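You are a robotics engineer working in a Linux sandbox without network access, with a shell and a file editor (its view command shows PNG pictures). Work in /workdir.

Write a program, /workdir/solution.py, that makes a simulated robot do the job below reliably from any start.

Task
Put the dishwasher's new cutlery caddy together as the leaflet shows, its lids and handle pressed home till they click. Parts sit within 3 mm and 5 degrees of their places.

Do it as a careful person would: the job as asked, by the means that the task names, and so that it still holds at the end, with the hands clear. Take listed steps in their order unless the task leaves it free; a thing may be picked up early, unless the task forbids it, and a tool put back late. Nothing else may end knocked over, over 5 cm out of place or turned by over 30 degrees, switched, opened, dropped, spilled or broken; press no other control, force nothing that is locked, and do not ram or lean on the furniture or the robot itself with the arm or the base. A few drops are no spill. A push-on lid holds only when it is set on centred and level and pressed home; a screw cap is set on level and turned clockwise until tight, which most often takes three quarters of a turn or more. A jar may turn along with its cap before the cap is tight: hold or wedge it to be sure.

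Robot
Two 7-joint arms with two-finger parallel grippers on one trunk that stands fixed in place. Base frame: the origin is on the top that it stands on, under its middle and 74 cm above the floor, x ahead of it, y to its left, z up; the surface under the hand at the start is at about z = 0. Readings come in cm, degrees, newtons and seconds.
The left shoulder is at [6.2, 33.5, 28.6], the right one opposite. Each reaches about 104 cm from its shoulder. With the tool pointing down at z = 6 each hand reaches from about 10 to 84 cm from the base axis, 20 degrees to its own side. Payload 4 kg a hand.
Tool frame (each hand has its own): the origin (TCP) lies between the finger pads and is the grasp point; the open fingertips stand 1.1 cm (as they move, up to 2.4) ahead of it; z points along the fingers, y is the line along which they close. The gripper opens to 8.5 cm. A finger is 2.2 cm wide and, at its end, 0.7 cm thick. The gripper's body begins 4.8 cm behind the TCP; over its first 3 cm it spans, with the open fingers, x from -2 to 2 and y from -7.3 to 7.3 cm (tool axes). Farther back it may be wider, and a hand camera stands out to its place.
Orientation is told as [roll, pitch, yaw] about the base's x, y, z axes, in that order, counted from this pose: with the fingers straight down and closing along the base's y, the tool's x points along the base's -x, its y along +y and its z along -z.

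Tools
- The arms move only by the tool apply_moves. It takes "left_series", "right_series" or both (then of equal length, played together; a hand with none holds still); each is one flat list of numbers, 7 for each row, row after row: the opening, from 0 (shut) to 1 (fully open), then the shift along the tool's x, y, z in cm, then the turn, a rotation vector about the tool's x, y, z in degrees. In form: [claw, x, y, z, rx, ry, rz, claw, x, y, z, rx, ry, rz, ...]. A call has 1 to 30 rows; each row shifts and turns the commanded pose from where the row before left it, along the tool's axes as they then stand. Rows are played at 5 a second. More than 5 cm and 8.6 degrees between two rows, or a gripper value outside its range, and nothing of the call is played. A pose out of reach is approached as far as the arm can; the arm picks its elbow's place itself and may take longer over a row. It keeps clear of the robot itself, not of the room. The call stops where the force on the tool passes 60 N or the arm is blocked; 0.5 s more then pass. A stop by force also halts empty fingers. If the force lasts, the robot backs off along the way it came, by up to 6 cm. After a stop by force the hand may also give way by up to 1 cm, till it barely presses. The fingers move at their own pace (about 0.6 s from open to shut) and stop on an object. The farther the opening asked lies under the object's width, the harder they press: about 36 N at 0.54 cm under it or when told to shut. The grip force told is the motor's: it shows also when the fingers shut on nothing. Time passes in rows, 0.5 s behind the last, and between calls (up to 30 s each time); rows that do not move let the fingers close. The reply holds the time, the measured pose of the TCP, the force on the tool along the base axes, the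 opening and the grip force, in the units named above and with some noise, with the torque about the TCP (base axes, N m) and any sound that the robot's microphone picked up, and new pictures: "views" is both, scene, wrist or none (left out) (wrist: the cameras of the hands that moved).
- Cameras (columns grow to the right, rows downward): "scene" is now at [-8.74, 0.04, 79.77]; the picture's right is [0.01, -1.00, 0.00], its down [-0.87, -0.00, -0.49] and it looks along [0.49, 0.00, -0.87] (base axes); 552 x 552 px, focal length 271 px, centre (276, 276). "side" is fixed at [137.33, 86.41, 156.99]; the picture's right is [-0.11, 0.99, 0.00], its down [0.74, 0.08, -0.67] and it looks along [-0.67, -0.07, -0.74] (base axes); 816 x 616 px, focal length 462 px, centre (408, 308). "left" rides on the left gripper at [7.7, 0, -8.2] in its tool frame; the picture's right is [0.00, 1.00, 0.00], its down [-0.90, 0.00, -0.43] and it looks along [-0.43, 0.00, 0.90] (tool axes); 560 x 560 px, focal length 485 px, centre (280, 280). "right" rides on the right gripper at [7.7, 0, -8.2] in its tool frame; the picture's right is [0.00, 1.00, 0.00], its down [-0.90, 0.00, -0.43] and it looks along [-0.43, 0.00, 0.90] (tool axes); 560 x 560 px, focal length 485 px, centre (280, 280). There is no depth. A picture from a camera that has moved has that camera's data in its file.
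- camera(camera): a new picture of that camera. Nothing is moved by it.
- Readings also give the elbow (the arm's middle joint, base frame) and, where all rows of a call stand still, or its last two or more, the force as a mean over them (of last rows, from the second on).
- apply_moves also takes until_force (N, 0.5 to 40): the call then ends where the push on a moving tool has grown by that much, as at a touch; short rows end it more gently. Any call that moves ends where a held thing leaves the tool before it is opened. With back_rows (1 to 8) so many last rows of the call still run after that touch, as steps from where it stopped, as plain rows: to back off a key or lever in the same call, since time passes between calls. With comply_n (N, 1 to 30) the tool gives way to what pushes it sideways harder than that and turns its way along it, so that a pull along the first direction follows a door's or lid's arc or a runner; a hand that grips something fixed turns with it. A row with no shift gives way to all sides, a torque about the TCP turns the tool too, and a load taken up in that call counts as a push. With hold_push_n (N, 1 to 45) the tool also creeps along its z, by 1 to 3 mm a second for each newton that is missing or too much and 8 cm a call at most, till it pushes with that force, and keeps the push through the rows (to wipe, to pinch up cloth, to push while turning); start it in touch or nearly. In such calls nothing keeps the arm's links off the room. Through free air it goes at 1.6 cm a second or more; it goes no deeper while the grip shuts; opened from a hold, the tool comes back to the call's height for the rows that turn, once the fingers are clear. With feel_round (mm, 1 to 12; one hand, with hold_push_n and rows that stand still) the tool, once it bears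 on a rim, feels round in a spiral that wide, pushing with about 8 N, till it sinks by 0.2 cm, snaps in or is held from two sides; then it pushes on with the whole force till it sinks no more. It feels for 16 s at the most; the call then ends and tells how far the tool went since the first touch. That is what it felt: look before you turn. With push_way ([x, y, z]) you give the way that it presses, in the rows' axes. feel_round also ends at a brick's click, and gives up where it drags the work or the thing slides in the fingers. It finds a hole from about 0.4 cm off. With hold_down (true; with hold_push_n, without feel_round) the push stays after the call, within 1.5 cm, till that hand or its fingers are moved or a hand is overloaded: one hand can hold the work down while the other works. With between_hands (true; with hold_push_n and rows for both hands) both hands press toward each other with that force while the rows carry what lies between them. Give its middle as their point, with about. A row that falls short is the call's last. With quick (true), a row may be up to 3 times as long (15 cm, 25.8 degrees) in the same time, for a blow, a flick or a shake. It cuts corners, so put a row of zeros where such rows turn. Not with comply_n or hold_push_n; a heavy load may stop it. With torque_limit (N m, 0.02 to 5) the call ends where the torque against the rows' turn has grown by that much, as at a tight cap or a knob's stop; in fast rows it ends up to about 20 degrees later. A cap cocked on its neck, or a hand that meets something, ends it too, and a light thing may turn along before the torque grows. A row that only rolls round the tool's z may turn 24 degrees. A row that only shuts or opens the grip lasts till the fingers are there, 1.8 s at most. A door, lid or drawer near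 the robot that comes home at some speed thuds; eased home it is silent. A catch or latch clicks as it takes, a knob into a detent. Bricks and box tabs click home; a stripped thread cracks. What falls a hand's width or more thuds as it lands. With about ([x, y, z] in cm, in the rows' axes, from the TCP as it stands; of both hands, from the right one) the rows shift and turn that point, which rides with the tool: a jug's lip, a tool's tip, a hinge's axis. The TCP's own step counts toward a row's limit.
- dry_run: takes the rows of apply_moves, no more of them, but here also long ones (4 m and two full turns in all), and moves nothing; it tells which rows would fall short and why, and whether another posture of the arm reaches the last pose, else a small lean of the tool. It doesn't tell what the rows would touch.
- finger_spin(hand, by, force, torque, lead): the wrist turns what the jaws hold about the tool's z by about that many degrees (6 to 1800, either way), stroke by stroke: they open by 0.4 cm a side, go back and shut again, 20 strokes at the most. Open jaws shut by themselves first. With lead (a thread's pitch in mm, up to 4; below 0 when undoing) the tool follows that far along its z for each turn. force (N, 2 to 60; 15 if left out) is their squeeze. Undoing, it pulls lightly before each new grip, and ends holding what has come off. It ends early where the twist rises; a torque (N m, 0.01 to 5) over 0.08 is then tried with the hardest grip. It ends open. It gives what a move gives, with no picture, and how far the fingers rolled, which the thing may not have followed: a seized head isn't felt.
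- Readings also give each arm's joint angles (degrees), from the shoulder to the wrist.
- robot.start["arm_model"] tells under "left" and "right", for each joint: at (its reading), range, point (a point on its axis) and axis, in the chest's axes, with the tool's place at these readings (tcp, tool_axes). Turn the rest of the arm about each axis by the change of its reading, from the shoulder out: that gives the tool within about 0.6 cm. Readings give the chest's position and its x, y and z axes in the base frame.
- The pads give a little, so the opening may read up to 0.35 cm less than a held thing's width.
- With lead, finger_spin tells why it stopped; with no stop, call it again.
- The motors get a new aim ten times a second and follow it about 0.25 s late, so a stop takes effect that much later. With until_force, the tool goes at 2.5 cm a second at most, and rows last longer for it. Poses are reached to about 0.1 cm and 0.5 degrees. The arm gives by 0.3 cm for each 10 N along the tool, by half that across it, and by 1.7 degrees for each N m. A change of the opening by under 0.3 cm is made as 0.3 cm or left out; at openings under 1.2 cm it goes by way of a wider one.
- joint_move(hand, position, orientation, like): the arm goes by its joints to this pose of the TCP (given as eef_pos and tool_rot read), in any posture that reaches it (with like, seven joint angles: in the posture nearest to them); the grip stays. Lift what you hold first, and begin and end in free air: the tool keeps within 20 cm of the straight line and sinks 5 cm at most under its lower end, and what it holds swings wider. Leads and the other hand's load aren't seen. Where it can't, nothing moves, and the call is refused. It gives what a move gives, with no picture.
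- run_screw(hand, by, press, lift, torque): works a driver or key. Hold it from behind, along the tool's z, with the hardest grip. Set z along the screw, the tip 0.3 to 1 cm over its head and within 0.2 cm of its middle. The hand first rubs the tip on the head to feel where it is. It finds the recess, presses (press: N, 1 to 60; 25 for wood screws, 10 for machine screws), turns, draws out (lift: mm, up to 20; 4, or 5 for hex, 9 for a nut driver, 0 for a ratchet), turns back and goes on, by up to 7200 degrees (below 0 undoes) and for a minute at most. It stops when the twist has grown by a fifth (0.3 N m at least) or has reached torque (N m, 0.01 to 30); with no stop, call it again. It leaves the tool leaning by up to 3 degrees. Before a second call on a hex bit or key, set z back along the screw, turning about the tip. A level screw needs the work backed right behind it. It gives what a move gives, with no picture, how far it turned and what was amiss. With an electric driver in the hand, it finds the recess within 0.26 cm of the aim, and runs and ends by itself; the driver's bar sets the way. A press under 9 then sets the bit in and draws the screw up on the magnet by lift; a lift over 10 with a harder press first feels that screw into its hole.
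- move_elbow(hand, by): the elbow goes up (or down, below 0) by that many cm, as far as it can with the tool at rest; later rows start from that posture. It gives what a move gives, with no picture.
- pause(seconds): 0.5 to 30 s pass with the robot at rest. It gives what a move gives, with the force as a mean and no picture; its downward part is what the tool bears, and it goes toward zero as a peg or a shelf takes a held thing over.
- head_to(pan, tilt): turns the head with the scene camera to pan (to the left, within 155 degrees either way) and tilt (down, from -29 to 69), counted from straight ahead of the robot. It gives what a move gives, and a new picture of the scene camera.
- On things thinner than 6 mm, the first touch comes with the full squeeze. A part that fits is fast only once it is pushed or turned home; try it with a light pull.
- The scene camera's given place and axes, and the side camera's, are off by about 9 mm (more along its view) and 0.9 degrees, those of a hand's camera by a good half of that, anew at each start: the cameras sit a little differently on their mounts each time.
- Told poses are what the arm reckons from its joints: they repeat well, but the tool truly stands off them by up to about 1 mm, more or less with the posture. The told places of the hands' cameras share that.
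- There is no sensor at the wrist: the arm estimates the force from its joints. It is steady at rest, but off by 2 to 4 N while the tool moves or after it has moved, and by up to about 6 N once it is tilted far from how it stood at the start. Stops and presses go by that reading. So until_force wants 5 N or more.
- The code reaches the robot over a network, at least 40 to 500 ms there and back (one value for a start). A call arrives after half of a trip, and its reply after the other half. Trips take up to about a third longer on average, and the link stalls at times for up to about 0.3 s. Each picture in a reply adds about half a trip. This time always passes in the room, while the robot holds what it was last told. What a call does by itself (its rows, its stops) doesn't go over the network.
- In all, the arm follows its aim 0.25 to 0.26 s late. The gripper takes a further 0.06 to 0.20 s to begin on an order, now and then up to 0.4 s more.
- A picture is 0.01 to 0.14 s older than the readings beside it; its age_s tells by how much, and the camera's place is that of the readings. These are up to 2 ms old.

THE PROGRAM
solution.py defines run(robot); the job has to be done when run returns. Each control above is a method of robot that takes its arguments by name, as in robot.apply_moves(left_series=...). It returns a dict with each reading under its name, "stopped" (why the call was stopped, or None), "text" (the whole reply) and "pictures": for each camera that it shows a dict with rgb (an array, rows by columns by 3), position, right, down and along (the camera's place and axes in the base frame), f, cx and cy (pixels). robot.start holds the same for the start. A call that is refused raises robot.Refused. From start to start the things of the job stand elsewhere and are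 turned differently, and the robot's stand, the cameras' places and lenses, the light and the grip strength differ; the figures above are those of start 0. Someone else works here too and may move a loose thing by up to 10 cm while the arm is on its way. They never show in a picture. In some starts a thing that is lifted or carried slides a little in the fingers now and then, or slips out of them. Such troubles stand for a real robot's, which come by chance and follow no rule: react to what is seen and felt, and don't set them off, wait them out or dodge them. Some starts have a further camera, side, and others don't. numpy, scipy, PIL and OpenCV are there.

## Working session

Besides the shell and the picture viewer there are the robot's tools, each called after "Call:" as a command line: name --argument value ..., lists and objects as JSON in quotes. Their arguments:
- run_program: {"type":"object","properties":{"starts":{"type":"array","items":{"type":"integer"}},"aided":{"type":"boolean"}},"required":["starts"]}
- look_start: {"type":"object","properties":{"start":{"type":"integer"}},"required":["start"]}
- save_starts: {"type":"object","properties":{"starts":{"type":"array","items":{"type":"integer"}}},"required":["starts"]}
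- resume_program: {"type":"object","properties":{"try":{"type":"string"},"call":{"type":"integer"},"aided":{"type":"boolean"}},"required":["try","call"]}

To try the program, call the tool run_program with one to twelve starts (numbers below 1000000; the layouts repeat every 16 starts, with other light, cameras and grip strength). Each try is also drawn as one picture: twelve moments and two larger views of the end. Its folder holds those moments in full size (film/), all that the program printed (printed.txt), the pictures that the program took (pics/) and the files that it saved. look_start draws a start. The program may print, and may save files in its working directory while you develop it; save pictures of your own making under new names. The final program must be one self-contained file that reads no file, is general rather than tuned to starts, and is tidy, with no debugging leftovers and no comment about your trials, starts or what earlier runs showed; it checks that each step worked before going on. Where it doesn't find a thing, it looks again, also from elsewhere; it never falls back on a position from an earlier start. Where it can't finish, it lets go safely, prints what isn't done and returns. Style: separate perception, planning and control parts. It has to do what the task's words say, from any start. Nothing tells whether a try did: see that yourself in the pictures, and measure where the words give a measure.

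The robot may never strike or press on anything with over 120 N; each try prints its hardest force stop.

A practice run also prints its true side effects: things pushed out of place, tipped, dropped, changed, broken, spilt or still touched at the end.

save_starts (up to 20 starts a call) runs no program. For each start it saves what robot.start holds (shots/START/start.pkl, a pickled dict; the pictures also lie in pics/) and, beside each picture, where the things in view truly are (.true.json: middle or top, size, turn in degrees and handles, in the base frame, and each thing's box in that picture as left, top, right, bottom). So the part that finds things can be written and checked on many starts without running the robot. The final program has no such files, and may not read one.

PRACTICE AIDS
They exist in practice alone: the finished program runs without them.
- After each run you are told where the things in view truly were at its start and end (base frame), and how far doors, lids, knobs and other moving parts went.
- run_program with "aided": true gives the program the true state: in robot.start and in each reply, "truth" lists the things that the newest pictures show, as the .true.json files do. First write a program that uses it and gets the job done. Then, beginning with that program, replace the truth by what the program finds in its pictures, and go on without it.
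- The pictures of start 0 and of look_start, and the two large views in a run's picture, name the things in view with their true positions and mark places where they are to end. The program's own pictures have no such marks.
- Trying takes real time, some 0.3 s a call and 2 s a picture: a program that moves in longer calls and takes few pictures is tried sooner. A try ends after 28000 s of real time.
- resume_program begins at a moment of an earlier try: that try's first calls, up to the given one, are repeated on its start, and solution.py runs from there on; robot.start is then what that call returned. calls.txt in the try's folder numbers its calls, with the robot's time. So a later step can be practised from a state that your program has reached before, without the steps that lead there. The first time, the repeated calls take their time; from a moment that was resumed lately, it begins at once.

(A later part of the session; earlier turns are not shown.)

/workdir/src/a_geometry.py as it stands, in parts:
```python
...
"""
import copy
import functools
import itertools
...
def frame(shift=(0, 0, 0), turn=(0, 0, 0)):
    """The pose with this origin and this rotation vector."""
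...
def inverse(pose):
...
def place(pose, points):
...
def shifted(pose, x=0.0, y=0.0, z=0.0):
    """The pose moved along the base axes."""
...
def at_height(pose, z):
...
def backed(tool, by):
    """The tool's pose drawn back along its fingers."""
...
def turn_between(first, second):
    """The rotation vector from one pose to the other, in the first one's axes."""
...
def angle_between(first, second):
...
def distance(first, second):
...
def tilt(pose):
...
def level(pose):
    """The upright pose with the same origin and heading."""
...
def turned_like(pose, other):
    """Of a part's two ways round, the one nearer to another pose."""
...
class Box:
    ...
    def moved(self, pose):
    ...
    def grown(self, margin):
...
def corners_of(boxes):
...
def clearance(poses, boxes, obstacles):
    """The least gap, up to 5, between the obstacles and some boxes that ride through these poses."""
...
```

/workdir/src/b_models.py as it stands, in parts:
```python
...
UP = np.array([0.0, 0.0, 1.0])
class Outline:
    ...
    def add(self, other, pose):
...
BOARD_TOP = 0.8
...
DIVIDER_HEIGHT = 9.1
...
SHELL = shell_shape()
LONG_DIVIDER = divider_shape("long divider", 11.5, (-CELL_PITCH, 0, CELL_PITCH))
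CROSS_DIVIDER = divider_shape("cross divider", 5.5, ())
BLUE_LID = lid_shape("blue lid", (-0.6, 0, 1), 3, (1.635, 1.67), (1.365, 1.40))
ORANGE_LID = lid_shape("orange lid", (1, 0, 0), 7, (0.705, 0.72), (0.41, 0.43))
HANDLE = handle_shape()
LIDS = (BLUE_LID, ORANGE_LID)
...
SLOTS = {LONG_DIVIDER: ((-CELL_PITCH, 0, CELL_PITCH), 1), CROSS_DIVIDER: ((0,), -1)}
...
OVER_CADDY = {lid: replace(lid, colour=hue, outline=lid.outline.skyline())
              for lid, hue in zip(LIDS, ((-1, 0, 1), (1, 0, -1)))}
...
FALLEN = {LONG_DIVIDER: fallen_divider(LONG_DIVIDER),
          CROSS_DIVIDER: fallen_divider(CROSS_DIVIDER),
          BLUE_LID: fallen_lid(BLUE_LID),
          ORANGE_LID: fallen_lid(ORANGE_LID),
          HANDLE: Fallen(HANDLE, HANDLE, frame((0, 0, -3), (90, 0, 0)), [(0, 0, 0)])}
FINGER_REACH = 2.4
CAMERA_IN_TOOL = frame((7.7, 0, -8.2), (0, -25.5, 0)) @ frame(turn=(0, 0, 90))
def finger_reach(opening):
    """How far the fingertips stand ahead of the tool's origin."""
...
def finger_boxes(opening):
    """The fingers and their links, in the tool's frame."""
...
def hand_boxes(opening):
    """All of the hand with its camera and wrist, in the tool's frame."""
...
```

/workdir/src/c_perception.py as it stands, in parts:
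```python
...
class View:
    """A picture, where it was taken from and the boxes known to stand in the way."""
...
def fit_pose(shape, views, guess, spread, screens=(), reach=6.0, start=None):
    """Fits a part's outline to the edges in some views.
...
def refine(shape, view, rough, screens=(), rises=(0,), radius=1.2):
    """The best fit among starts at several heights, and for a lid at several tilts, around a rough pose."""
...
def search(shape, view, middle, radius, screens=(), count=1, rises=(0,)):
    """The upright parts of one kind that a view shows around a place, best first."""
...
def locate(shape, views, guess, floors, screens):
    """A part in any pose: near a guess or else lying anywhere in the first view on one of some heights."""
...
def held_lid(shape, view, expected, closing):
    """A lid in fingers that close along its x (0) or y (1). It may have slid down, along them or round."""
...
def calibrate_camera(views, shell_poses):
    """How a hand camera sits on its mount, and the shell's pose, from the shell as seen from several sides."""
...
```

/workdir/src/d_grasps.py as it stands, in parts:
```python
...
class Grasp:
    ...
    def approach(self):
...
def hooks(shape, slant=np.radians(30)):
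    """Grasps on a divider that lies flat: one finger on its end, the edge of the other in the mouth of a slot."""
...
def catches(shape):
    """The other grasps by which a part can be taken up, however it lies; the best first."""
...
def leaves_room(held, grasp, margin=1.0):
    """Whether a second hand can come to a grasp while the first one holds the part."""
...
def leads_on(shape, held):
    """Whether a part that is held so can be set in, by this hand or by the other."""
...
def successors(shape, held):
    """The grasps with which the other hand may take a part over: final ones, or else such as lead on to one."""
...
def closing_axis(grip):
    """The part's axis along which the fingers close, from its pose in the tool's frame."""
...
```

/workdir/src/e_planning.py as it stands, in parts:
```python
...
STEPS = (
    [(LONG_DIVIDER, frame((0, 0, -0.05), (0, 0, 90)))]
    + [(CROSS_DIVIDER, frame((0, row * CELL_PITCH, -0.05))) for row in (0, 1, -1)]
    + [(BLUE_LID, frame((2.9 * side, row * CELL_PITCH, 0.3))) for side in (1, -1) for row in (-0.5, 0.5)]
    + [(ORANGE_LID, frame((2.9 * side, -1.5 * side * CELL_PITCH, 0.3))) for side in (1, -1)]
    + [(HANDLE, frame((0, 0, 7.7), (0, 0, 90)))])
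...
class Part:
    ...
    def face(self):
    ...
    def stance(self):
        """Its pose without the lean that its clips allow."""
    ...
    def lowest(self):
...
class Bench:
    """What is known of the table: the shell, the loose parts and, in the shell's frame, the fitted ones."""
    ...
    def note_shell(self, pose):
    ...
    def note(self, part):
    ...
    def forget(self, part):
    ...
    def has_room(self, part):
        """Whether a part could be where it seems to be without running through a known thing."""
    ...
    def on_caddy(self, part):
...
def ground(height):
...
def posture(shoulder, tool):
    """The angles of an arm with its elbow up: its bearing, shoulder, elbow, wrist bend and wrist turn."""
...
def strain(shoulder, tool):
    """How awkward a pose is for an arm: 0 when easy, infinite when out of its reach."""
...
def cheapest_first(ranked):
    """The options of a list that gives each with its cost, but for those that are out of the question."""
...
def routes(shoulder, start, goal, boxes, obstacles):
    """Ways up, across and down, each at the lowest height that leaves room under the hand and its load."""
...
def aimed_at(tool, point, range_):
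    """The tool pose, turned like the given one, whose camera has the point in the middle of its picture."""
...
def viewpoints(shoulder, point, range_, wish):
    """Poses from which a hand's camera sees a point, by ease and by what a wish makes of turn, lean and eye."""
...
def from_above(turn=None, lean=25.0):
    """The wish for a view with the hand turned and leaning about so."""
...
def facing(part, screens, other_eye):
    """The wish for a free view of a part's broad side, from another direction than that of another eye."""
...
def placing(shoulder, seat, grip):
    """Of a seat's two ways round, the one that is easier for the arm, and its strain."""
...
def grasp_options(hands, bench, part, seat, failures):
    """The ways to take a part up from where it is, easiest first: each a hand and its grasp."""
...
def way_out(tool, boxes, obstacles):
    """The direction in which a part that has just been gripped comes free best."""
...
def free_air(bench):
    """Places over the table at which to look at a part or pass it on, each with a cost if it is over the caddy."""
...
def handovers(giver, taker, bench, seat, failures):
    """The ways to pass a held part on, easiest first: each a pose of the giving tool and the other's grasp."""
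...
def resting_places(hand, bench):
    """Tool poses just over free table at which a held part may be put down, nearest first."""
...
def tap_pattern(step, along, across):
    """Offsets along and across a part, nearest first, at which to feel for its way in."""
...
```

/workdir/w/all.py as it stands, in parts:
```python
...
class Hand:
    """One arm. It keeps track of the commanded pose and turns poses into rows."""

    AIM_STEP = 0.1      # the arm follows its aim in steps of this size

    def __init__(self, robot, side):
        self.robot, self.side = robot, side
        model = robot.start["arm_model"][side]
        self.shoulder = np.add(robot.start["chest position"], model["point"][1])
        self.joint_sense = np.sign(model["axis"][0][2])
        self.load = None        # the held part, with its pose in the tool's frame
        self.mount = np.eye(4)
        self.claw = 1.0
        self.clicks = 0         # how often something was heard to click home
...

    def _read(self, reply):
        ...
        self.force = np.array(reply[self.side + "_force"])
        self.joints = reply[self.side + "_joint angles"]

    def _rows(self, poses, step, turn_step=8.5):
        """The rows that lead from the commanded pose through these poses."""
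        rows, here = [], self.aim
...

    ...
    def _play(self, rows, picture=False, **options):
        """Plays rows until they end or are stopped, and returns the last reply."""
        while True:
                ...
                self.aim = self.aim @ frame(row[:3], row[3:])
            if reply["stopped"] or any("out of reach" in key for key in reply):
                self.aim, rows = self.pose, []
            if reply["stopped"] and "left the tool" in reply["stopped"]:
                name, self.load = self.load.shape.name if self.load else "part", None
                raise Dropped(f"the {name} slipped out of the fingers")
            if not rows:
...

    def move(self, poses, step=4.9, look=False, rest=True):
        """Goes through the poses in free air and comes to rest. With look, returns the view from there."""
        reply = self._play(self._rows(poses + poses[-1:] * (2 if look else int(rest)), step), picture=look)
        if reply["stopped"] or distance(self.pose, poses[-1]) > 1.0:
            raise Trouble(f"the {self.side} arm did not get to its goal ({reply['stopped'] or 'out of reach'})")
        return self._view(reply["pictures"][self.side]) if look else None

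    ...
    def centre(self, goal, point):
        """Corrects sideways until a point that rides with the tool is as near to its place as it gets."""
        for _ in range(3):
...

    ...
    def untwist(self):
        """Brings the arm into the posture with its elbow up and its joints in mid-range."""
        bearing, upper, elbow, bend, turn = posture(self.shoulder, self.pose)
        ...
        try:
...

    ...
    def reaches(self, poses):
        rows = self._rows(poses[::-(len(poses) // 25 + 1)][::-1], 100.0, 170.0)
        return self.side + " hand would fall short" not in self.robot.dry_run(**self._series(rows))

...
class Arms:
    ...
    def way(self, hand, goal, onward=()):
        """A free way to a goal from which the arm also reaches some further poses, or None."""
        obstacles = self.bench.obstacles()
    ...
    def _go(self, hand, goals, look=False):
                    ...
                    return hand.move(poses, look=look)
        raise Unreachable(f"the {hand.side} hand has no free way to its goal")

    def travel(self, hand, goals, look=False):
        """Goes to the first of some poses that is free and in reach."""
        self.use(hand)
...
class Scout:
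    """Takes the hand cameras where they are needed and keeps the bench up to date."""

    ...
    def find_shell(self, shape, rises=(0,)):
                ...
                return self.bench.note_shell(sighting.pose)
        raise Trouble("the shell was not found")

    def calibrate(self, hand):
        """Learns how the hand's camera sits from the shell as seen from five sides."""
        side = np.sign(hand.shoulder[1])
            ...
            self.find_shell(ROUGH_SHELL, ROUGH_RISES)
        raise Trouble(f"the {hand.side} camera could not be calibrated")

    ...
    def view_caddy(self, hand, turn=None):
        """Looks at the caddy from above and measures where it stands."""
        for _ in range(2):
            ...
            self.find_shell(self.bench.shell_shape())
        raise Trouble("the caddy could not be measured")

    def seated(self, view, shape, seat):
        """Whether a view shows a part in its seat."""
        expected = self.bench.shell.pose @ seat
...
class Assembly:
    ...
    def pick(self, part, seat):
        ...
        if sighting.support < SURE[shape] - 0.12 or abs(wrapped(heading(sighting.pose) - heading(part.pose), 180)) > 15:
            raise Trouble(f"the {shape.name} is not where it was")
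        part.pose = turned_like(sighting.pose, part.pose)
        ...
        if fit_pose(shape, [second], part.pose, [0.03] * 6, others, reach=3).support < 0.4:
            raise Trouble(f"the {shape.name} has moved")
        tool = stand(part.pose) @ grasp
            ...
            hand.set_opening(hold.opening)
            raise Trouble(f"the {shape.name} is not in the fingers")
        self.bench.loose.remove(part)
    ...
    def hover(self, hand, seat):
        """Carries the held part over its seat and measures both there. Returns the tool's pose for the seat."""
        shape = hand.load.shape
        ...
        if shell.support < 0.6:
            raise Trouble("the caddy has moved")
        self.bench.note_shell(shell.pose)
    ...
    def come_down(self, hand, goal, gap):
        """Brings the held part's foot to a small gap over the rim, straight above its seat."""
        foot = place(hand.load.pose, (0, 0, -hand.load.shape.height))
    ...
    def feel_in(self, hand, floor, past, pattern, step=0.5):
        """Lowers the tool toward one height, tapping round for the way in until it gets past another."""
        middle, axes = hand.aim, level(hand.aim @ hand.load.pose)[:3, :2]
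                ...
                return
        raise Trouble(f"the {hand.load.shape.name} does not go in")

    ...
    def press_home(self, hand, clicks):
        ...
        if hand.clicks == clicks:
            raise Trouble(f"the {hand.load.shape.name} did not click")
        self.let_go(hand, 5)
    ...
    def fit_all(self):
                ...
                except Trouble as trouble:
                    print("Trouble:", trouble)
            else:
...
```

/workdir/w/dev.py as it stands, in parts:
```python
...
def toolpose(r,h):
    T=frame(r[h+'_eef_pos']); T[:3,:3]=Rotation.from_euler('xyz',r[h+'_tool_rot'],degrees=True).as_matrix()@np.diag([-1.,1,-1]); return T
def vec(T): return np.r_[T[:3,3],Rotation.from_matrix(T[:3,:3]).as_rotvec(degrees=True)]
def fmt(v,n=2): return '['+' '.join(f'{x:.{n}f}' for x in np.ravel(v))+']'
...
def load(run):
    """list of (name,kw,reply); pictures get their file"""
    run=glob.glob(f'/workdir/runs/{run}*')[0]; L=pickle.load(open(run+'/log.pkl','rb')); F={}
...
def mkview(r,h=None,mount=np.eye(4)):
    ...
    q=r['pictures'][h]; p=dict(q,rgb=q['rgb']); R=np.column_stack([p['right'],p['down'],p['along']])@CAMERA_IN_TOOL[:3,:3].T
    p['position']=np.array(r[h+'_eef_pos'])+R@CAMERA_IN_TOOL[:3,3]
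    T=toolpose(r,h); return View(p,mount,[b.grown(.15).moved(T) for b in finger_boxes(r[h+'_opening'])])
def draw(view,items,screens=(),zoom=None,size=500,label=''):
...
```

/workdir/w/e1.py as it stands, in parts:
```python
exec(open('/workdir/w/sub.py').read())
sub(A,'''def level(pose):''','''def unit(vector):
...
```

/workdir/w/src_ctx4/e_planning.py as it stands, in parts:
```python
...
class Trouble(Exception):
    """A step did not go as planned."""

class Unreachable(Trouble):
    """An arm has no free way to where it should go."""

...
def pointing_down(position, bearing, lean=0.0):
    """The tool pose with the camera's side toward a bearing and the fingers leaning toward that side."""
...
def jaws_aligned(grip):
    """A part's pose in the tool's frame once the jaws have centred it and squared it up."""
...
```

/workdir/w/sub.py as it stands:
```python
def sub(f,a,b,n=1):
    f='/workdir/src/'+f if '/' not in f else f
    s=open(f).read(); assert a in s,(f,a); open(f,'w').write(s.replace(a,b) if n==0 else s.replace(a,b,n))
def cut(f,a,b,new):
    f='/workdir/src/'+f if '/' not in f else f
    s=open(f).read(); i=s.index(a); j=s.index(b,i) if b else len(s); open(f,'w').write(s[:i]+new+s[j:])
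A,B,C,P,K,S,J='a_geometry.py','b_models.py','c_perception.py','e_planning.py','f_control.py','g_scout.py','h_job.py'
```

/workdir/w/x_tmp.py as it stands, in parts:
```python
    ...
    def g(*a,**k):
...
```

```bash
cd /workdir; cat > src/f_control.py <<'E'


# ----------------------------------------------------------------------------------------------
# Control
# ----------------------------------------------------------------------------------------------

class Trouble(Exception):
    """A step did not go as planned."""


class Unreachable(Trouble):
    """An arm has no free way to where it should go."""


class Astray(Trouble):
    """A part is not where it should be. It comes with the pose at which it was last known."""

    def __init__(self, part, how):
        super().__init__(f"the {part.shape.name} {how}")
        self.part = part


class Hand:
    """One arm. It keeps track of the commanded pose and turns poses into rows."""

    AIM_STEP = 0.1      # the arm follows its aim in steps of this size

    def __init__(self, robot, side):
        self.robot, self.side = robot, side
        model = robot.start["arm_model"][side]
        self.shoulder = np.add(robot.start["chest position"], model["point"][1])
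        self.joint_sense = np.sign(model["axis"][0][2])
        self.load = None        # the held part, with its pose in the tool's frame
        self.grasp = None       # and how it is held
        self.mount = np.eye(4)
        self.claw = 8.5         # the commanded opening
        self.clicks = 0         # how often something was heard to click home
        self._read(robot.start)
        self.aim = self.pose

    def _read(self, reply):
        self.pose = frame(reply[self.side + "_eef_pos"])
        turn = Rotation.from_euler("xyz", reply[self.side + "_tool_rot"], degrees=True)
        self.pose[:3, :3] = turn.as_matrix() @ np.diag([-1.0, 1.0, -1.0])
        self.opening = reply[self.side + "_opening"]
        self.joints = reply[self.side + "_joint angles"]
        self.clicks += sum(str(reply.get("heard")).count(word) for word in ("snap", "click"))
        if reply["stopped"] or any("out of reach" in key for key in reply):
            self.aim = self.pose
        if self.load and ("left the tool" in str(reply["stopped"]) or self.opening < 0.94 * self.grasp.width - 0.2):
            part, self.load = self.load.moved(self.pose), None
            raise Astray(part, "slipped out of the fingers")

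    def _rows(self, poses, step, turn_step=8.5):
        """The rows that lead from the commanded pose through these poses."""
        rows, here = [], self.aim
        for pose in poses:
            shift, turn = pose[:3, 3] - here[:3, 3], turn_between(here, pose)
            count = int(max(1, np.ceil(np.linalg.norm(shift) / step), np.ceil(np.linalg.norm(turn) / turn_step)))
            for _ in range(count):
                rows.append([*(shift @ here[:3, :3] / count), *(turn / count)])
                here = here @ frame(rows[-1][:3], rows[-1][3:])
        return rows

    def _series(self, rows):
        return {self.side + "_series": [float(value) for row in rows for value in (min(1, self.claw / 8.5), *row)]}

    def _play(self, rows, picture=False, **options):
        """Plays rows until they end or are stopped, and returns the last reply."""
        while True:
            batch, rows = rows[:30], rows[30:]
            views = "wrist" if picture and not rows else "none"
            reply = self.robot.apply_moves(views=views, **self._series(batch), **options)
            for row in batch:
                self.aim = self.aim @ frame(row[:3], row[3:])
            self._read(reply)
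            if not rows or self.aim is self.pose:
                return reply

    def move(self, poses, step=4.9, look=False, rest=True):
        """Goes through the poses in free air and comes to rest. With look, returns the view from there."""
        reply = self._play(self._rows(poses + poses[-1:] * (2 if look else int(rest)), step), picture=look)
        if reply["stopped"] or distance(self.pose, poses[-1]) > 1.0 or (look and not reply["pictures"]):
            raise Trouble(f"the {self.side} arm did not get to its goal ({reply['stopped'] or 'out of reach'})")
        return self._view(reply["pictures"][self.side]) if look else None

    def _view(self, picture):
        axes = np.column_stack([picture["right"], picture["down"], picture["along"]])
        position = self.pose[:3, 3] + axes @ CAMERA_IN_TOOL[:3, :3].T @ CAMERA_IN_TOOL[:3, 3]
        fingers = [box.grown(0.15).moved(self.pose) for box in finger_boxes(self.opening)]
        return View({**picture, "position": position}, self.mount, fingers)

    def centre(self, goal, point):
        """Corrects sideways until a point that rides with the tool is as near to its place as it gets."""
        for _ in range(3):
            steps = np.round((place(goal, point) - place(self.pose, point))[:2] / self.AIM_STEP / 1.1)
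            if not steps.any():
                break
            self.move([shifted(self.aim, *(steps * self.AIM_STEP))])

    def push(self, shift, force=6.0, step=0.5):
        """Goes straight by at most this shift, and tells whether something pushed back that hard."""
        return bool(self._play(self._rows([shifted(self.aim, *shift)], step), until_force=force)["stopped"])

    def lower(self, depth, force=6.0, step=0.5):
        return self.push(-depth * UP, force, step)

    def bear_down(self, force):
        """Creeps straight down until the tool pushes with this force."""
        self._play(self._rows([self.aim] * 15, 1.0), hold_push_n=force, push_way=(-self.aim[2, :3]).tolist())
        self.aim = shifted(self.pose, z=-0.03 * force)

    def lift(self, height, step=1.5):
        self._play(self._rows([shifted(self.aim, z=height)], step))

    def back_off(self, by):
        self._play(self._rows([backed(self.aim, by)], 1.5))

    def relax(self):
        """Takes the downward push off the tool."""
        self.lift(max(0.0, self.pose[2, 3] - self.aim[2, 3]), step=0.5)

    def untwist(self):
        """Brings the arm into the posture with its elbow up and its joints in mid-range."""
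        bearing, upper, elbow, bend, turn = posture(self.shoulder, self.pose)
        like = np.array([bearing * self.joint_sense, upper, 0, elbow, 0, bend, turn * self.joint_sense])
        angles = Rotation.from_matrix(self.pose[:3, :3] @ np.diag([-1, 1, -1])).as_euler("xyz", degrees=True)
        try:
            reply = self.robot.joint_move(hand=self.side, position=self.pose[:3, 3].tolist(),
                                          orientation=angles.tolist(), like=like.tolist())
        except self.robot.Refused:
            return
        self.aim = self.pose
        self._read(reply)

    def set_opening(self, opening):
        self.claw = opening
        self._play(self._rows([self.aim], 1.0))

    def shut_in_place(self, width):
        """Closes on something that lies on the ground, drawing back by as much as the fingertips advance."""
        for opening in np.arange(self.claw - 0.4, max(width - 0.9, 1.2), -0.4):
            advance, self.claw = finger_reach(opening) - finger_reach(self.opening), opening
            self.back_off(advance)
            if self.opening > opening + 0.25:
                break
        self.set_opening(0)

    def hold(self, shape, grip, grasp):
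        """Takes note of a part in the fingers, with its pose in the tool's frame."""
        self.load, self.grasp = Part(shape, grip), replace(grasp, pose=inverse(grip))

    def release(self):
        self.load = None
        self.set_opening(self.grasp.opening)

    def reaches(self, poses):
        rows = self._rows(poses[::-(len(poses) // 25 + 1)][::-1], 100.0, 170.0)
        try:
            return self.side + " hand would fall short" not in self.robot.dry_run(**self._series(rows))
        except self.robot.Refused:
            return False

    def boxes(self):
        return hand_boxes(max(self.opening, self.claw)) + (self.load.boxes() if self.load else [])


class Arms:
    """Both arms. Mostly one works while the other waits at the side."""

    HIGH = 29.0         # from this height of the tool on, an arm may change its posture

    def __init__(self, robot):
        self.hands = [Hand(robot, "left"), Hand(robot, "right")]
        self.bench = Bench([hand.shoulder for hand in self.hands])
        self.out = list(self.hands)

    def other(self, hand):
        return self.hands[1 - self.hands.index(hand)]

    def holder(self):
        return next((hand for hand in self.hands if hand.load), None)

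    def obstacles(self, hand):
        other = self.other(hand)
        return self.bench.obstacles() + [box.moved(other.pose) for box in other.boxes()]

    def use(self, hand):
        """Makes room for one hand, or with None parks both. A hand with a part waits over the table."""
        for other in sorted(self.out, key=lambda other: other.load is not None):
            if other is not hand:
                x, y = other.shoulder[:2]
                self.travel(other, [pointing_down((x + 30, y + aside * np.sign(y), 30), bearing)
                                    for aside in ((5, 0) if other.load else (30, 18)) for bearing in (0, 60 * np.sign(y))])
                self.out.remove(other)

    def way(self, hand, goal, onward=()):
        """A free way to a goal from which the arm also reaches some further poses, or None."""
        for poses in routes(hand.shoulder, hand.aim, goal, hand.boxes(), self.obstacles(hand)):
            if hand.reaches(poses + list(onward)):
                return poses
        return None

    def untwist(self, hand, limit):
        """Resets an arm whose upper arm has rolled further than a limit, unless the other hand is near."""
        if abs(hand.joints[2]) > limit and distance(hand.pose, self.other(hand).pose) > 35:
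            if hand.pose[2, 3] < self.HIGH:
                hand.lift(self.HIGH + 1 - hand.pose[2, 3], step=4)
            hand.untwist()

    def travel(self, hand, goals, look=False, onward=()):
        """Goes to the first of some poses that is free and in reach."""
        self.out += [] if hand in self.out else [hand]
        for limit in (np.inf if hand.load else 90, 20):
            self.untwist(hand, limit)
            for goal in goals[:10]:
                poses = self.way(hand, goal, onward)
                if poses:
                    return hand.move(poses, look=look)
        raise Unreachable(f"the {hand.side} hand has no free way to its goal")

    def view_of(self, hand, point, range_, wish):
        hand.claw = 8.5
        boxes, obstacles = hand.boxes(), self.obstacles(hand) + [ground(BOARD_TOP + 3)]
        goals = (goal for goal in viewpoints(hand.shoulder, np.array(point, float), range_, wish)
                 if clearance([goal], boxes, obstacles) > 2.5)
        return self.travel(hand, list(itertools.islice(goals, 10)), look=True)
E
cat > src/g_scout.py <<'E'


# ----------------------------------------------------------------------------------------------
# Looking round
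# ----------------------------------------------------------------------------------------------

@dataclass
class Look:
    """How a kind of part is looked for and looked at."""
    count: int          # how many there are
    support: float      # what a sighting needs to count
    points: int
    range_: float       # from how far it is measured
    turns: tuple = (0,)     # and with the hand turned by how much from the grasp


LOOKS = {LONG_DIVIDER: Look(1, 0.80, 180, 33), CROSS_DIVIDER: Look(3, 0.76, 100, 26), HANDLE: Look(1, 0.70, 160, 33, (90, -90)),
         BLUE_LID: Look(4, 0.85, 140, 23), ORANGE_LID: Look(2, 0.85, 140, 23)}
SURVEY = ((31, 5), (29, 34), (33, -30), (31, -14), (40, -25), (20, 15), (20, -15), (40, 25), (28, -50), (28, 48))
SURVEY_RANGE, CADDY_RANGE = 47, 31
ROUGH_SHELL = replace(SHELL, spread=(1, 1, 1, 1, 1, 2))     # as seen by a camera that is not yet calibrated
ROUGH_RISES = np.arange(-1.5, 1.6, 0.5)


def shows_shell(sighting):
    return sighting.support > 0.7 and sighting.points > 150


class Scout:
    """Takes the hand cameras where they are needed and keeps the bench up to date."""

    def __init__(self, arms):
        self.arms, self.bench = arms, arms.bench

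    def hand_for(self, spot):
        """The nearer hand, unless that one holds something; the other makes room for it."""
        hand = self.arms.hands[0 if spot[1] > 0 else 1]
        hand = self.arms.other(hand) if hand.load else hand
        self.arms.use(hand)
        return hand

    def views(self, spots, wishes=(from_above(),), range_=SURVEY_RANGE):
        """Views of one spot after another, each with its spot and its hand."""
        for spot, wish in itertools.product(spots, wishes):
            try:
                hand = self.hand_for(spot)
                yield spot, hand, self.arms.view_of(hand, (*spot, 0), range_, wish)
            except Unreachable:
                continue

    # The caddy

    def find_shell(self, shape, rises=(0,)):
        last = [self.bench.shell.pose[:2, 3]] if self.bench.shell else []
        for spot, _, view in self.views([*last, *SURVEY]):
            for sighting in filter(shows_shell, search(shape, view, spot, 20, count=2, rises=rises)):
                return self.bench.note_shell(sighting.pose)
        raise Trouble("the shell was not found")

    def calibrate(self, hand):
        """Learns how the hand's camera sits from the shell as seen from five sides."""
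        side = np.sign(hand.shoulder[1])
        for _ in range(3):
            self.arms.use(hand)
            hand.mount = np.eye(4)
            views, poses = [], []
            for turn, lean in ((135, 25), (65, 5), (0, -10), (-65, 5), (-135, 25)):
                shell = self.bench.shell.pose
                view = self.arms.view_of(hand, shell[:3, 3], CADDY_RANGE, from_above(turn * side, lean))
                sighting = refine(ROUGH_SHELL, view, shell, rises=ROUGH_RISES, radius=3.5)
                if shows_shell(sighting):
                    views.append(view)
                    poses.append(sighting.pose)
            if len(views) >= 4:
                mount, shell, misfit = calibrate_camera(views, poses)
                if misfit < 1.2:
                    hand.mount = mount
                    return self.bench.note_shell(shell)
            self.find_shell(ROUGH_SHELL, ROUGH_RISES)
        raise Trouble(f"the {hand.side} camera could not be calibrated")

    def caddy_shape(self):
        return replace(SHELL, screens=self.bench.covers())

    def view_caddy(self, hand):
        """Looks at the caddy from above and measures where it stands."""
        for turn in (None, 90, -90):
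            self.arms.use(hand)
            view = self.arms.view_of(hand, self.bench.shell.pose[:3, 3], CADDY_RANGE, from_above(turn))
            sighting = refine(self.caddy_shape(), view, self.bench.shell.pose)
            if shows_shell(sighting):
                self.bench.note_shell(sighting.pose)
                return view
            self.find_shell(self.caddy_shape())
        raise Trouble("the caddy could not be measured")

    def seated(self, view, shape, seat):
        """Whether a view shows a part in its seat."""
        expected = self.bench.shell.pose @ seat
        covers = [box.moved(self.bench.shell.pose) for box in self.bench.covers()]
        sighting = fit_pose(OVER_CADDY.get(shape, shape), [view], expected, (0.15, 0.15, 0.1, 0.3, 0.3, 1), covers, 4)
        return sighting.support > 0.45 and distance(sighting.pose, expected) < 0.35

    # The loose parts

    def missing(self, shape):
        return LOOKS[shape].count - sum(part.shape is shape for part in self.bench.loose + self.bench.fitted)

    def note_standing(self, shape, view, spot):
        """Notes the upright parts of one kind that a view shows and that are not yet known."""
        screens = [box.grown(0.5) for box in self.bench.boxes() + self.bench.shell.boxes()]
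        for sighting in search(shape, view, spot, 22, screens, self.missing(shape) + 1):
            part, look = Part(shape, sighting.pose), LOOKS[shape]
            sure = sighting.support > look.support and sighting.points >= look.points and tilt(part.pose) < 20
            if sure and self.missing(shape) and self.bench.has_room(part):
                self.bench.note(part)

    def survey(self):
        """Finds the parts, looking from one place after another until none is missing."""
        for spot, _, view in self.views(SURVEY):
            for shape in filter(self.missing, LOOKS):
                self.note_standing(shape, view, spot)
            if not any(map(self.missing, LOOKS)):
                break

    def screens(self, hand, part):
        other = self.arms.other(hand)
        fingers = [box.grown(0.15).moved(other.pose) for box in hand_boxes(other.opening)]
        return [box.grown(0.1) for box in self.bench.boxes(without=part)] + fingers

    def study(self, hand, part, other_eye, earlier=()):
        """Measures a part in any pose, from its broad side and not from where another eye is. Returns the view."""
        screens = self.screens(hand, part)
        wish = facing(part, screens, other_eye)
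        view = self.arms.view_of(hand, part.face()[:3, 3], LOOKS[part.shape].range_ + 2, wish)
        sighting = locate(part.shape, [view, *earlier], part.pose, [part.lowest()], screens)
        if sighting.support < 0.65:
            raise Astray(part, "is not where it seemed to be")
        part.pose = sighting.pose
        return view

    def hunt(self, lost):
        """Finds a part that has fallen or been moved: from several sides round where it last was, then everywhere."""
        shape, round_about = lost.shape, (from_above(), from_above(90, -5), from_above(-90, -5), from_above(0, -5))
        known = len(self.bench.loose)
        for spot, hand, view in itertools.chain(self.views([lost.pose[:2, 3]], round_about, 40), self.views(SURVEY)):
            self.note_standing(shape, view, spot)
            if len(self.bench.loose) > known:
                return self.bench.loose[-1]
            floors = [BOARD_TOP] + [self.bench.shell.pose[2, 3]] * (distance(frame((*spot, 10)), self.bench.shell.pose) < 25)
            sighting = locate(shape, [view], lost.pose, floors, self.screens(hand, lost))
            part = Part(shape, sighting.pose, upright=False)
            if sighting.support > 0.55:
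                with contextlib.suppress(Astray, Unreachable):
                    self.study(hand, part, view.pose[:3, 3], [view])
                    if self.bench.has_room(part):
                        self.bench.note(part)
                        return part
        raise Trouble(f"the {shape.name} was not found")
E
cat > src/h_job.py <<'E'


# ----------------------------------------------------------------------------------------------
# Taking parts up
# ----------------------------------------------------------------------------------------------

class Picker:
    """Takes a part up, however it lies, and gets it into a grasp with which it can be set in."""

    def __init__(self, scout):
        self.scout, self.arms, self.bench = scout, scout.arms, scout.bench
        self.failures = []      # tool poses at which a grasp came to nothing

    def fetch(self, shape, seat):
        """Takes up a part of one kind: first one that is in the way on the caddy, else one that stands, the nearest."""
        parts = sorted((part for part in self.bench.loose if part.shape is shape),
                       key=lambda part: (not self.bench.on_caddy(part), not part.upright, distance(part.pose, seat)))
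        for part in parts:
            options = grasp_options(self.arms.hands, self.bench, part, seat, self.failures)
            for hand, grasp in itertools.islice(options, 10):
                self.arms.use(hand)
                with contextlib.suppress(Unreachable):
                    return (self.pick if part.upright else self.catch)(hand, part, grasp)
        raise Unreachable(f"no {shape.name} is in reach")

    def pick(self, hand, part, grasp):
        shape, look, tool = part.shape, LOOKS[part.shape], part.stance() @ grasp.pose
        overs = [aimed_at(frame(turn=(0, 0, turn)) @ tool, part.pose[:3, 3], look.range_) for turn in look.turns]
        hand.claw = 8.5
        view = self.arms.travel(hand, [min(overs, key=lambda pose: strain(hand.shoulder, pose))], look=True,
                                onward=[shifted(tool, z=z) for z in (5, 0, 12)])
        sighting = refine(shape, view, part.pose, self.bench.boxes(without=part))
        if sighting.support < 0.8 * look.support or angle_between(turned_like(sighting.pose, part.pose), part.pose) > 20:
            raise Astray(part, "is not where it was")
        part.pose = turned_like(sighting.pose, part.pose)
        self.take(hand, part, grasp, view)
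        hand.lift(4)
        return hand

    def catch(self, hand, part, grasp):
        """Takes up a part that has fallen."""
        hand.claw = grasp.opening
        if not self.arms.way(hand, part.pose @ grasp.approach[-1], [part.pose @ grasp.entry]):
            raise Unreachable(f"the {part.shape.name} cannot be reached that way")
        self.take(hand, part, grasp, self.size_up(hand, part, grasp))
        way = way_out(hand.pose, hand.boxes(), self.bench.obstacles())
        if hand.push(5 * way, force=20):
            self.failures.append(part.pose @ grasp.entry)
            hand.release()
            hand.back_off(8)
            raise Astray(part, "is caught on something")
        return hand

    def size_up(self, hand, part, grasp):
        """Measures a part from aside and then brings the hand in line with its grasp. Returns the view."""
        expected = part.pose
        view = self.scout.study(hand, part, (part.pose @ grasp.approach[3] @ CAMERA_IN_TOOL)[:3, 3])
        giver = self.arms.holder()
        if giver:
            giver.hold(part.shape, inverse(giver.pose) @ part.pose, giver.grasp)
        unchanged = distance(part.pose, expected) < 0.6 and angle_between(part.pose, expected) < 8
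        if not (leaves_room(giver.grasp, grasp, margin=0.4) if giver else unchanged):
            raise Trouble(f"the {part.shape.name} lies otherwise than it seemed")
        hand.claw = grasp.opening
        try:
            self.arms.travel(hand, [part.pose @ grasp.approach[-1]], onward=[part.pose @ grasp.entry])
        except Unreachable:
            self.failures.append(part.pose @ grasp.entry)
            raise
        return view

    def take(self, hand, part, grasp, earlier):
        """Measures a part again from close by, puts the fingers round it and shuts them."""
        shape, screens = part.shape, self.scout.screens(hand, part)
        model, spread = (shape, shape.spread) if part.upright else (FALLEN[shape].full, (0.5, 0.5, 0.5, 3, 3, 3))
        way = -UP if part.upright else (part.pose @ grasp.entry)[:3, 2]

        def short_of(gap):
            return shifted(part.stance() @ grasp.entry, *(-gap * way))

        hand.claw = grasp.opening
        start = max(grasp.depth + 2.5, (short_of(0) - hand.aim)[:3, 3] @ way - 8)
        view = hand.move([short_of(start), short_of(grasp.depth + 2.5)], look=True)
        part.pose = fit_pose(model, [earlier, view], part.pose, spread, screens, reach=4).pose
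        try:
            if fit_pose(model, [view], part.pose, [0.03] * 6, screens, reach=3).support < 0.4:
                raise Astray(part, "has moved")
            hand.move([short_of(grasp.depth + 1)])
            self.close_on(hand, part, grasp, short_of(0), way)
        except Astray:
            self.failures.append(short_of(0))
            hand.set_opening(grasp.opening)
            hand.move([short_of(11)], step=1.5)
            raise
        self.bench.forget(part)
        grip = jaws_aligned(inverse(hand.pose) @ part.stance()) if grasp.final else inverse(grasp.pose)
        hand.hold(shape, grip, grasp)

    def close_on(self, hand, part, grasp, tool, way):
        """The last stretch. Round a flat thing the fingers feel for what it lies on."""
        flat = grasp.depth < 0.5
        if not grasp.final:
            hand.centre(shifted(tool, *(-(grasp.depth + 1) * way)), (0, 0, FINGER_REACH))
        if hand.push((grasp.depth + 1 + 0.4 * flat) * way, force=6 if flat else 8):
            if grasp.final or (tool - hand.pose)[:3, 3] @ way > 0.15 + 0.35 * grasp.depth:
                raise Astray(part, "cannot be got at that way")
            hand.back_off(0.05)
        if part.upright:
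            hand.centre(tool, (0, 0, FINGER_REACH))
        if grasp.final:
            hand.set_opening(0)
        else:
            hand.shut_in_place(grasp.width)
        leeway = 0.2 + 0.05 * grasp.width
        if not -leeway < hand.opening - grasp.width < (grasp.opening if grasp.skew else leeway + 0.2 * (not part.upright)):
            raise Astray(part, "is not in the fingers")

    def hand_over(self, giver, seat):
        """Passes the held part to the other hand, and returns that one."""
        taker = self.arms.other(giver)
        self.arms.use(giver)
        for _ in range(6):
            for tool, grasp in itertools.islice(handovers(giver, taker, self.bench, seat, self.failures), 1):
                try:
                    self.arms.travel(giver, [tool])
                except Unreachable:
                    self.failures.append(tool @ giver.load.pose @ grasp.entry)
                    continue
                part = giver.load.moved(giver.pose)
                self.take(taker, part, grasp, self.size_up(taker, part, grasp))
                giver.release()
                giver.back_off(14)
                return taker
        raise Unreachable(f"the {giver.load.shape.name} cannot be passed to the other hand")

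    def check_grip(self, hand):
        """Has the other hand measure how the part sits in the fingers."""
        self.arms.use(hand)
        spots = cheapest_first([(risk + distance(frame(spot), hand.pose) / 20, spot) for spot, risk in free_air(self.bench)])
        self.arms.travel(hand, [pointing_down(spot, 0) for spot in spots])
        part = hand.load.moved(hand.pose)
        self.scout.study(self.arms.other(hand), part, hand.pose[:3, 3] + 30 * UP)
        held = inverse(part.pose) @ hand.pose
        firm = any(distance(held, grasp.pose) < 0.3 + grasp.depth / 2 and angle_between(held, grasp.pose) < 10
                   for grasp in FINAL_GRASPS[part.shape])
        hand.hold(part.shape, jaws_aligned(inverse(held)) if firm else inverse(held), replace(hand.grasp, final=firm))

    def put_down(self, hand):
        """Lays the held part on free table."""
        self.arms.use(hand)
        self.arms.travel(hand, resting_places(hand, self.bench))
        hand.lower(5)
        hand.release()
        hand.lift(15)


# ----------------------------------------------------------------------------------------------
# Setting parts in
# ----------------------------------------------------------------------------------------------

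class Fitter:
    """Brings a held part into its seat by sight and touch."""

    def __init__(self, scout):
        self.scout, self.arms, self.bench = scout, scout.arms, scout.bench

    def hover(self, hand, seat):
        """Carries the held part over its seat and measures both there. Returns the tool's pose for the seat."""
        shape = hand.load.shape
        target, _ = placing(hand.shoulder, self.bench.shell.pose @ seat, hand.load.pose)
        way_round = inverse(self.bench.shell.pose) @ target
        over = shifted(target, z=shape.height - seat[2, 3] + 3.0)
        self.arms.use(hand)
        view = self.arms.travel(hand, [over @ hand.grasp.pose], look=True)
        if shape in LIDS:
            sighting = held_lid(shape, view, hand.pose @ hand.load.pose, closing_axis(hand.load.pose))
            if sighting.support > 0.45:
                hand.hold(shape, inverse(hand.pose) @ sighting.pose, hand.grasp)
        held = [box.grown(0.15) for box in hand.load.moved(hand.pose).boxes()]
        shell = fit_pose(self.scout.caddy_shape(), [view], self.bench.shell.pose, (0.1, 0.1, 0.05, 0.05, 0.05, 0.3),
                         held, reach=6)
        if shell.support < 0.6:
            raise Trouble("the caddy has moved")
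        self.bench.note_shell(shell.pose)
        return self.bench.shell.pose @ way_round @ hand.grasp.pose

    def come_down(self, hand, goal, gap):
        """Brings the held part's foot to a small gap over the rim, straight above its seat."""
        foot = place(hand.load.pose, (0, 0, -hand.load.shape.height))
        hand.move([at_height(goal, hand.aim[2, 3])], step=1.0, rest=False)
        if not hand.lower(place(hand.pose, foot)[2] - self.bench.shell.pose[2, 3] - gap):
            hand.centre(goal, foot)

    def feel_in(self, hand, floor, past, pattern, step=0.5):
        """Lowers the tool toward one height, tapping round for the way in until it gets past another."""
        middle, axes = hand.aim, level(hand.aim @ hand.load.pose)[:3, :2]
        for offset in pattern:
            if offset.any():
                hand.lift(0.25)
                hand.move([at_height(shifted(middle, *axes @ offset), hand.aim[2, 3])])
            hand.lower(hand.aim[2, 3] - floor, step=step)
            if hand.pose[2, 3] < past:
                return
        raise Trouble(f"the {hand.load.shape.name} does not go in")

    def set_in(self, hand, seat):
        """Sets the held part in, presses it home and lets go."""
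        shape, clicks = hand.load.shape, hand.clicks
        goal = self.hover(hand, seat)
        home = goal[2, 3]
        self.come_down(hand, goal, 0.3 if shape in LIDS else 0.8)
        if shape in SLOTS:
            floor = home - 0.4 if shape is LONG_DIVIDER else home + hand.grasp.depth + 0.4
            self.feel_in(hand, floor, home + DIVIDER_HEIGHT - 1.5, tap_pattern(0.13, 3, 1))
            if hand.pose[2, 3] > floor + 0.5:
                self.feel_in(hand, floor, floor + (2 if shape is LONG_DIVIDER else 0.5), tap_pattern(0.07, 2, 2))
        else:
            if shape is HANDLE:
                self.feel_in(hand, home - 1, home + 1.2, tap_pattern(0.17, 3, 1), step=0.3)
            else:
                self.feel_in(hand, home - 0.6, home + 0.33, tap_pattern(0.1, 3, 2), step=0.2)
            self.press_home(hand, clicks)
        hand.relax()
        hand.release()
        hand.lift(5)

    def press_home(self, hand, clicks):
        for force in (25, 40):
            if hand.clicks == clicks:
                hand.lower(4, force, step=0.15)
        if hand.clicks == clicks:
            hand.bear_down(45)
        if hand.clicks == clicks:
            raise Trouble(f"the {hand.load.shape.name} did not click")

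    def tamp(self, hand, shape, seat):
        """Pushes a divider down with the fingertips, and tells whether they then feel it level with the rim."""
        rim = self.bench.shell.pose[2, 3]
        hand.set_opening(0)
        for force in (6, 12, 20):
            hand.lower(hand.aim[2, 3] - rim, force)
            flush = corners_of([box.moved(hand.pose) for box in finger_boxes(0)])[:, 2].min() < rim + 0.35
            if flush:
                break
        hand.lift(6)
        return flush


# ----------------------------------------------------------------------------------------------
# The job
# ----------------------------------------------------------------------------------------------

class Assembly:
    ATTEMPTS = 12

    def __init__(self, robot):
        self.arms = Arms(robot)
        self.bench = self.arms.bench
        self.scout = Scout(self.arms)
        self.picker, self.fitter = Picker(self.scout), Fitter(self.scout)
        self.troubles = (Trouble, robot.Refused)
        self.astray = None      # the part that has to be found again
        self.home = False       # whether the step's part was heard or felt to go home

    def prepare(self):
        self.scout.find_shell(ROUGH_SHELL, ROUGH_RISES)
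        for hand in self.arms.hands:
            self.scout.calibrate(hand)
        self.scout.survey()

    def work(self, shape, seat):
        """Fetches the step's part, unless it is in hand, sets it in and checks it."""
        hand = self.arms.holder()
        if not hand:
            if not any(part.shape is shape for part in self.bench.loose):
                self.scout.hunt(Part(shape, self.bench.shell.pose @ seat))
            hand = self.picker.fetch(shape, self.bench.shell.pose @ seat)
        while not hand.grasp.final:
            hand = self.picker.hand_over(hand, self.bench.shell.pose @ seat)
        self.fitter.set_in(hand, seat)
        self.home = shape not in SLOTS or self.fitter.tamp(hand, shape, seat)
        self.astray = Part(shape, self.bench.shell.pose @ seat, upright=False)
        if not (self.home and self.scout.seated(self.scout.view_caddy(hand), shape, seat)):
            raise Astray(self.astray, "does not seem to sit in its place")

    def review(self, shape, seat):
        """Takes the hands clear and finds out how things stand. Tells whether the step is done after all."""
        self.clear()
        holder = self.arms.holder()
        hand = self.scout.hand_for(self.arms.out[0].shoulder if self.arms.out else (0, 0))
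        view = self.scout.view_caddy(hand)
        if holder:
            if holder.grasp.final:
                self.picker.check_grip(holder)
            return False
        if not self.astray:
            return False
        self.bench.forget(self.astray)
        expected = self.bench.shell.pose @ seat
        if self.scout.seated(view, shape, seat):
            part = Part(shape, expected, upright=False)
            self.bench.note(part)
        else:
            part = self.scout.hunt(self.astray)
        self.astray = None
        if distance(part.pose, expected) > 0.4 or angle_between(turned_like(part.pose, expected), expected) > 5:
            return False
        if shape in SLOTS:
            self.arms.use(hand)
            tips = [shifted(expected @ grasp.pose, z=grasp.depth + 3) for grasp in FINAL_GRASPS[shape]]
            self.arms.travel(hand, sorted(tips[:2], key=lambda tool: strain(hand.shoulder, tool)))
            self.home = self.fitter.tamp(hand, shape, seat)
        if self.home:
            self.bench.forget(part)
        return self.home

    def clear(self):
        for hand in self.arms.out:
            hand.lift(max(0.0, 26 - hand.pose[2, 3]))

    def persist(self, first, again):
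        """Does something, and after each trouble takes it up again."""
        for attempt in range(self.ATTEMPTS):
            try:
                return again() if attempt else first()
            except self.troubles as trouble:
                print("Trouble:", trouble)
                if isinstance(trouble, Astray):
                    self.astray = trouble.part
        raise Trouble("it did not work after several attempts")

    def step(self, shape, seat):
        self.astray, self.home, self.picker.failures = None, False, []
        self.persist(lambda: self.work(shape, seat), lambda: self.review(shape, seat) or self.work(shape, seat))
        self.bench.fitted.append(Part(shape, seat))

    def finish(self):
        """Puts down what is still in hand and parks both arms."""
        self.clear()
        if self.arms.holder():
            self.picker.put_down(self.arms.holder())
        self.arms.use(None)

    def run(self):
        try:
            self.persist(self.prepare, lambda: self.clear() or self.prepare())
            for shape, seat in STEPS:
                self.step(shape, seat)
        except Trouble:
            print("Not fitted:", ", ".join(shape.name for shape, _ in STEPS[len(self.bench.fitted):]))
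        with contextlib.suppress(Trouble):
            self.persist(self.finish, self.finish)


def run(robot):
    Assembly(robot).run()
E
python3 - <<'E'
exec(open('w/sub.py').read())
sub(A,"import copy\n","import contextlib\nimport copy\n")
E
cat > w/t6.py <<'E'
exec(open('/workdir/w/dev.py').read())
for s in LOOKS:
    t=time.time(); c=catches(s); print(s.name,len(c),'%.1fs'%(time.time()-t),'skewed',sum(g.skew!=0 for g in c),'cost',fmt([c[0].cost,c[len(c)//2].cost,c[-1].cost]),end=' ')
    t=time.time(); print('lead on',np.mean([leads_on(s,g) for g in c[::len(c)//40]]).round(2),'%.1fs'%(time.time()-t))
print([(leads_on(CROSS_DIVIDER,g)) for g in hooks(CROSS_DIVIDER)],[(leads_on(LONG_DIVIDER,g)) for g in hooks(LONG_DIVIDER)])
for s in LOOKS:
    t=time.time(); x=successors(s,FINAL_GRASPS[s][0]); print(s.name,len(x),[fmt(vec(g.pose),0) for g in x[:2]],'%.1f'%(time.time()-t))
E
python3 w/t6.py
```

```text
long divider 1947 4.7s skewed 1152 cost [1.70 4.30 7.75] lead on 0.83 1.6s
cross divider 1271 4.4s skewed 736 cost [1.70 3.77 7.18] lead on 0.83 0.9s
handle 2222 6.1s skewed 644 cost [2.24 4.50 8.44] lead on 0.8 1.2s
blue lid 954 3.4s skewed 324 cost [1.88 3.64 7.36] lead on 0.36 6.4s
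orange lid 954 4.0s skewed 324 cost [1.88 3.64 7.36] lead on 0.36 3.9s
[True, True, True, True, True, True, True, True] [True, True, True, True, True, True, True, True]
long divider 12 ['[0 0 -9 0 0 0]', '[0 0 -9 0 0 180]'] 0.2
cross divider 12 ['[0 0 -9 0 0 0]', '[0 0 -9 0 0 180]'] 0.2
handle 12 ['[-6 -1 -1 23 115 115]', '[-6 -1 -1 -89 18 -18]'] 0.6
blue lid 12 ['[0 1 -0 86 86 -57]', '[0 -1 -0 -86 86 57]'] 0.4
orange lid 12 ['[0 1 -0 86 86 -57]', '[0 -1 -0 -86 86 57]'] 0.4
```

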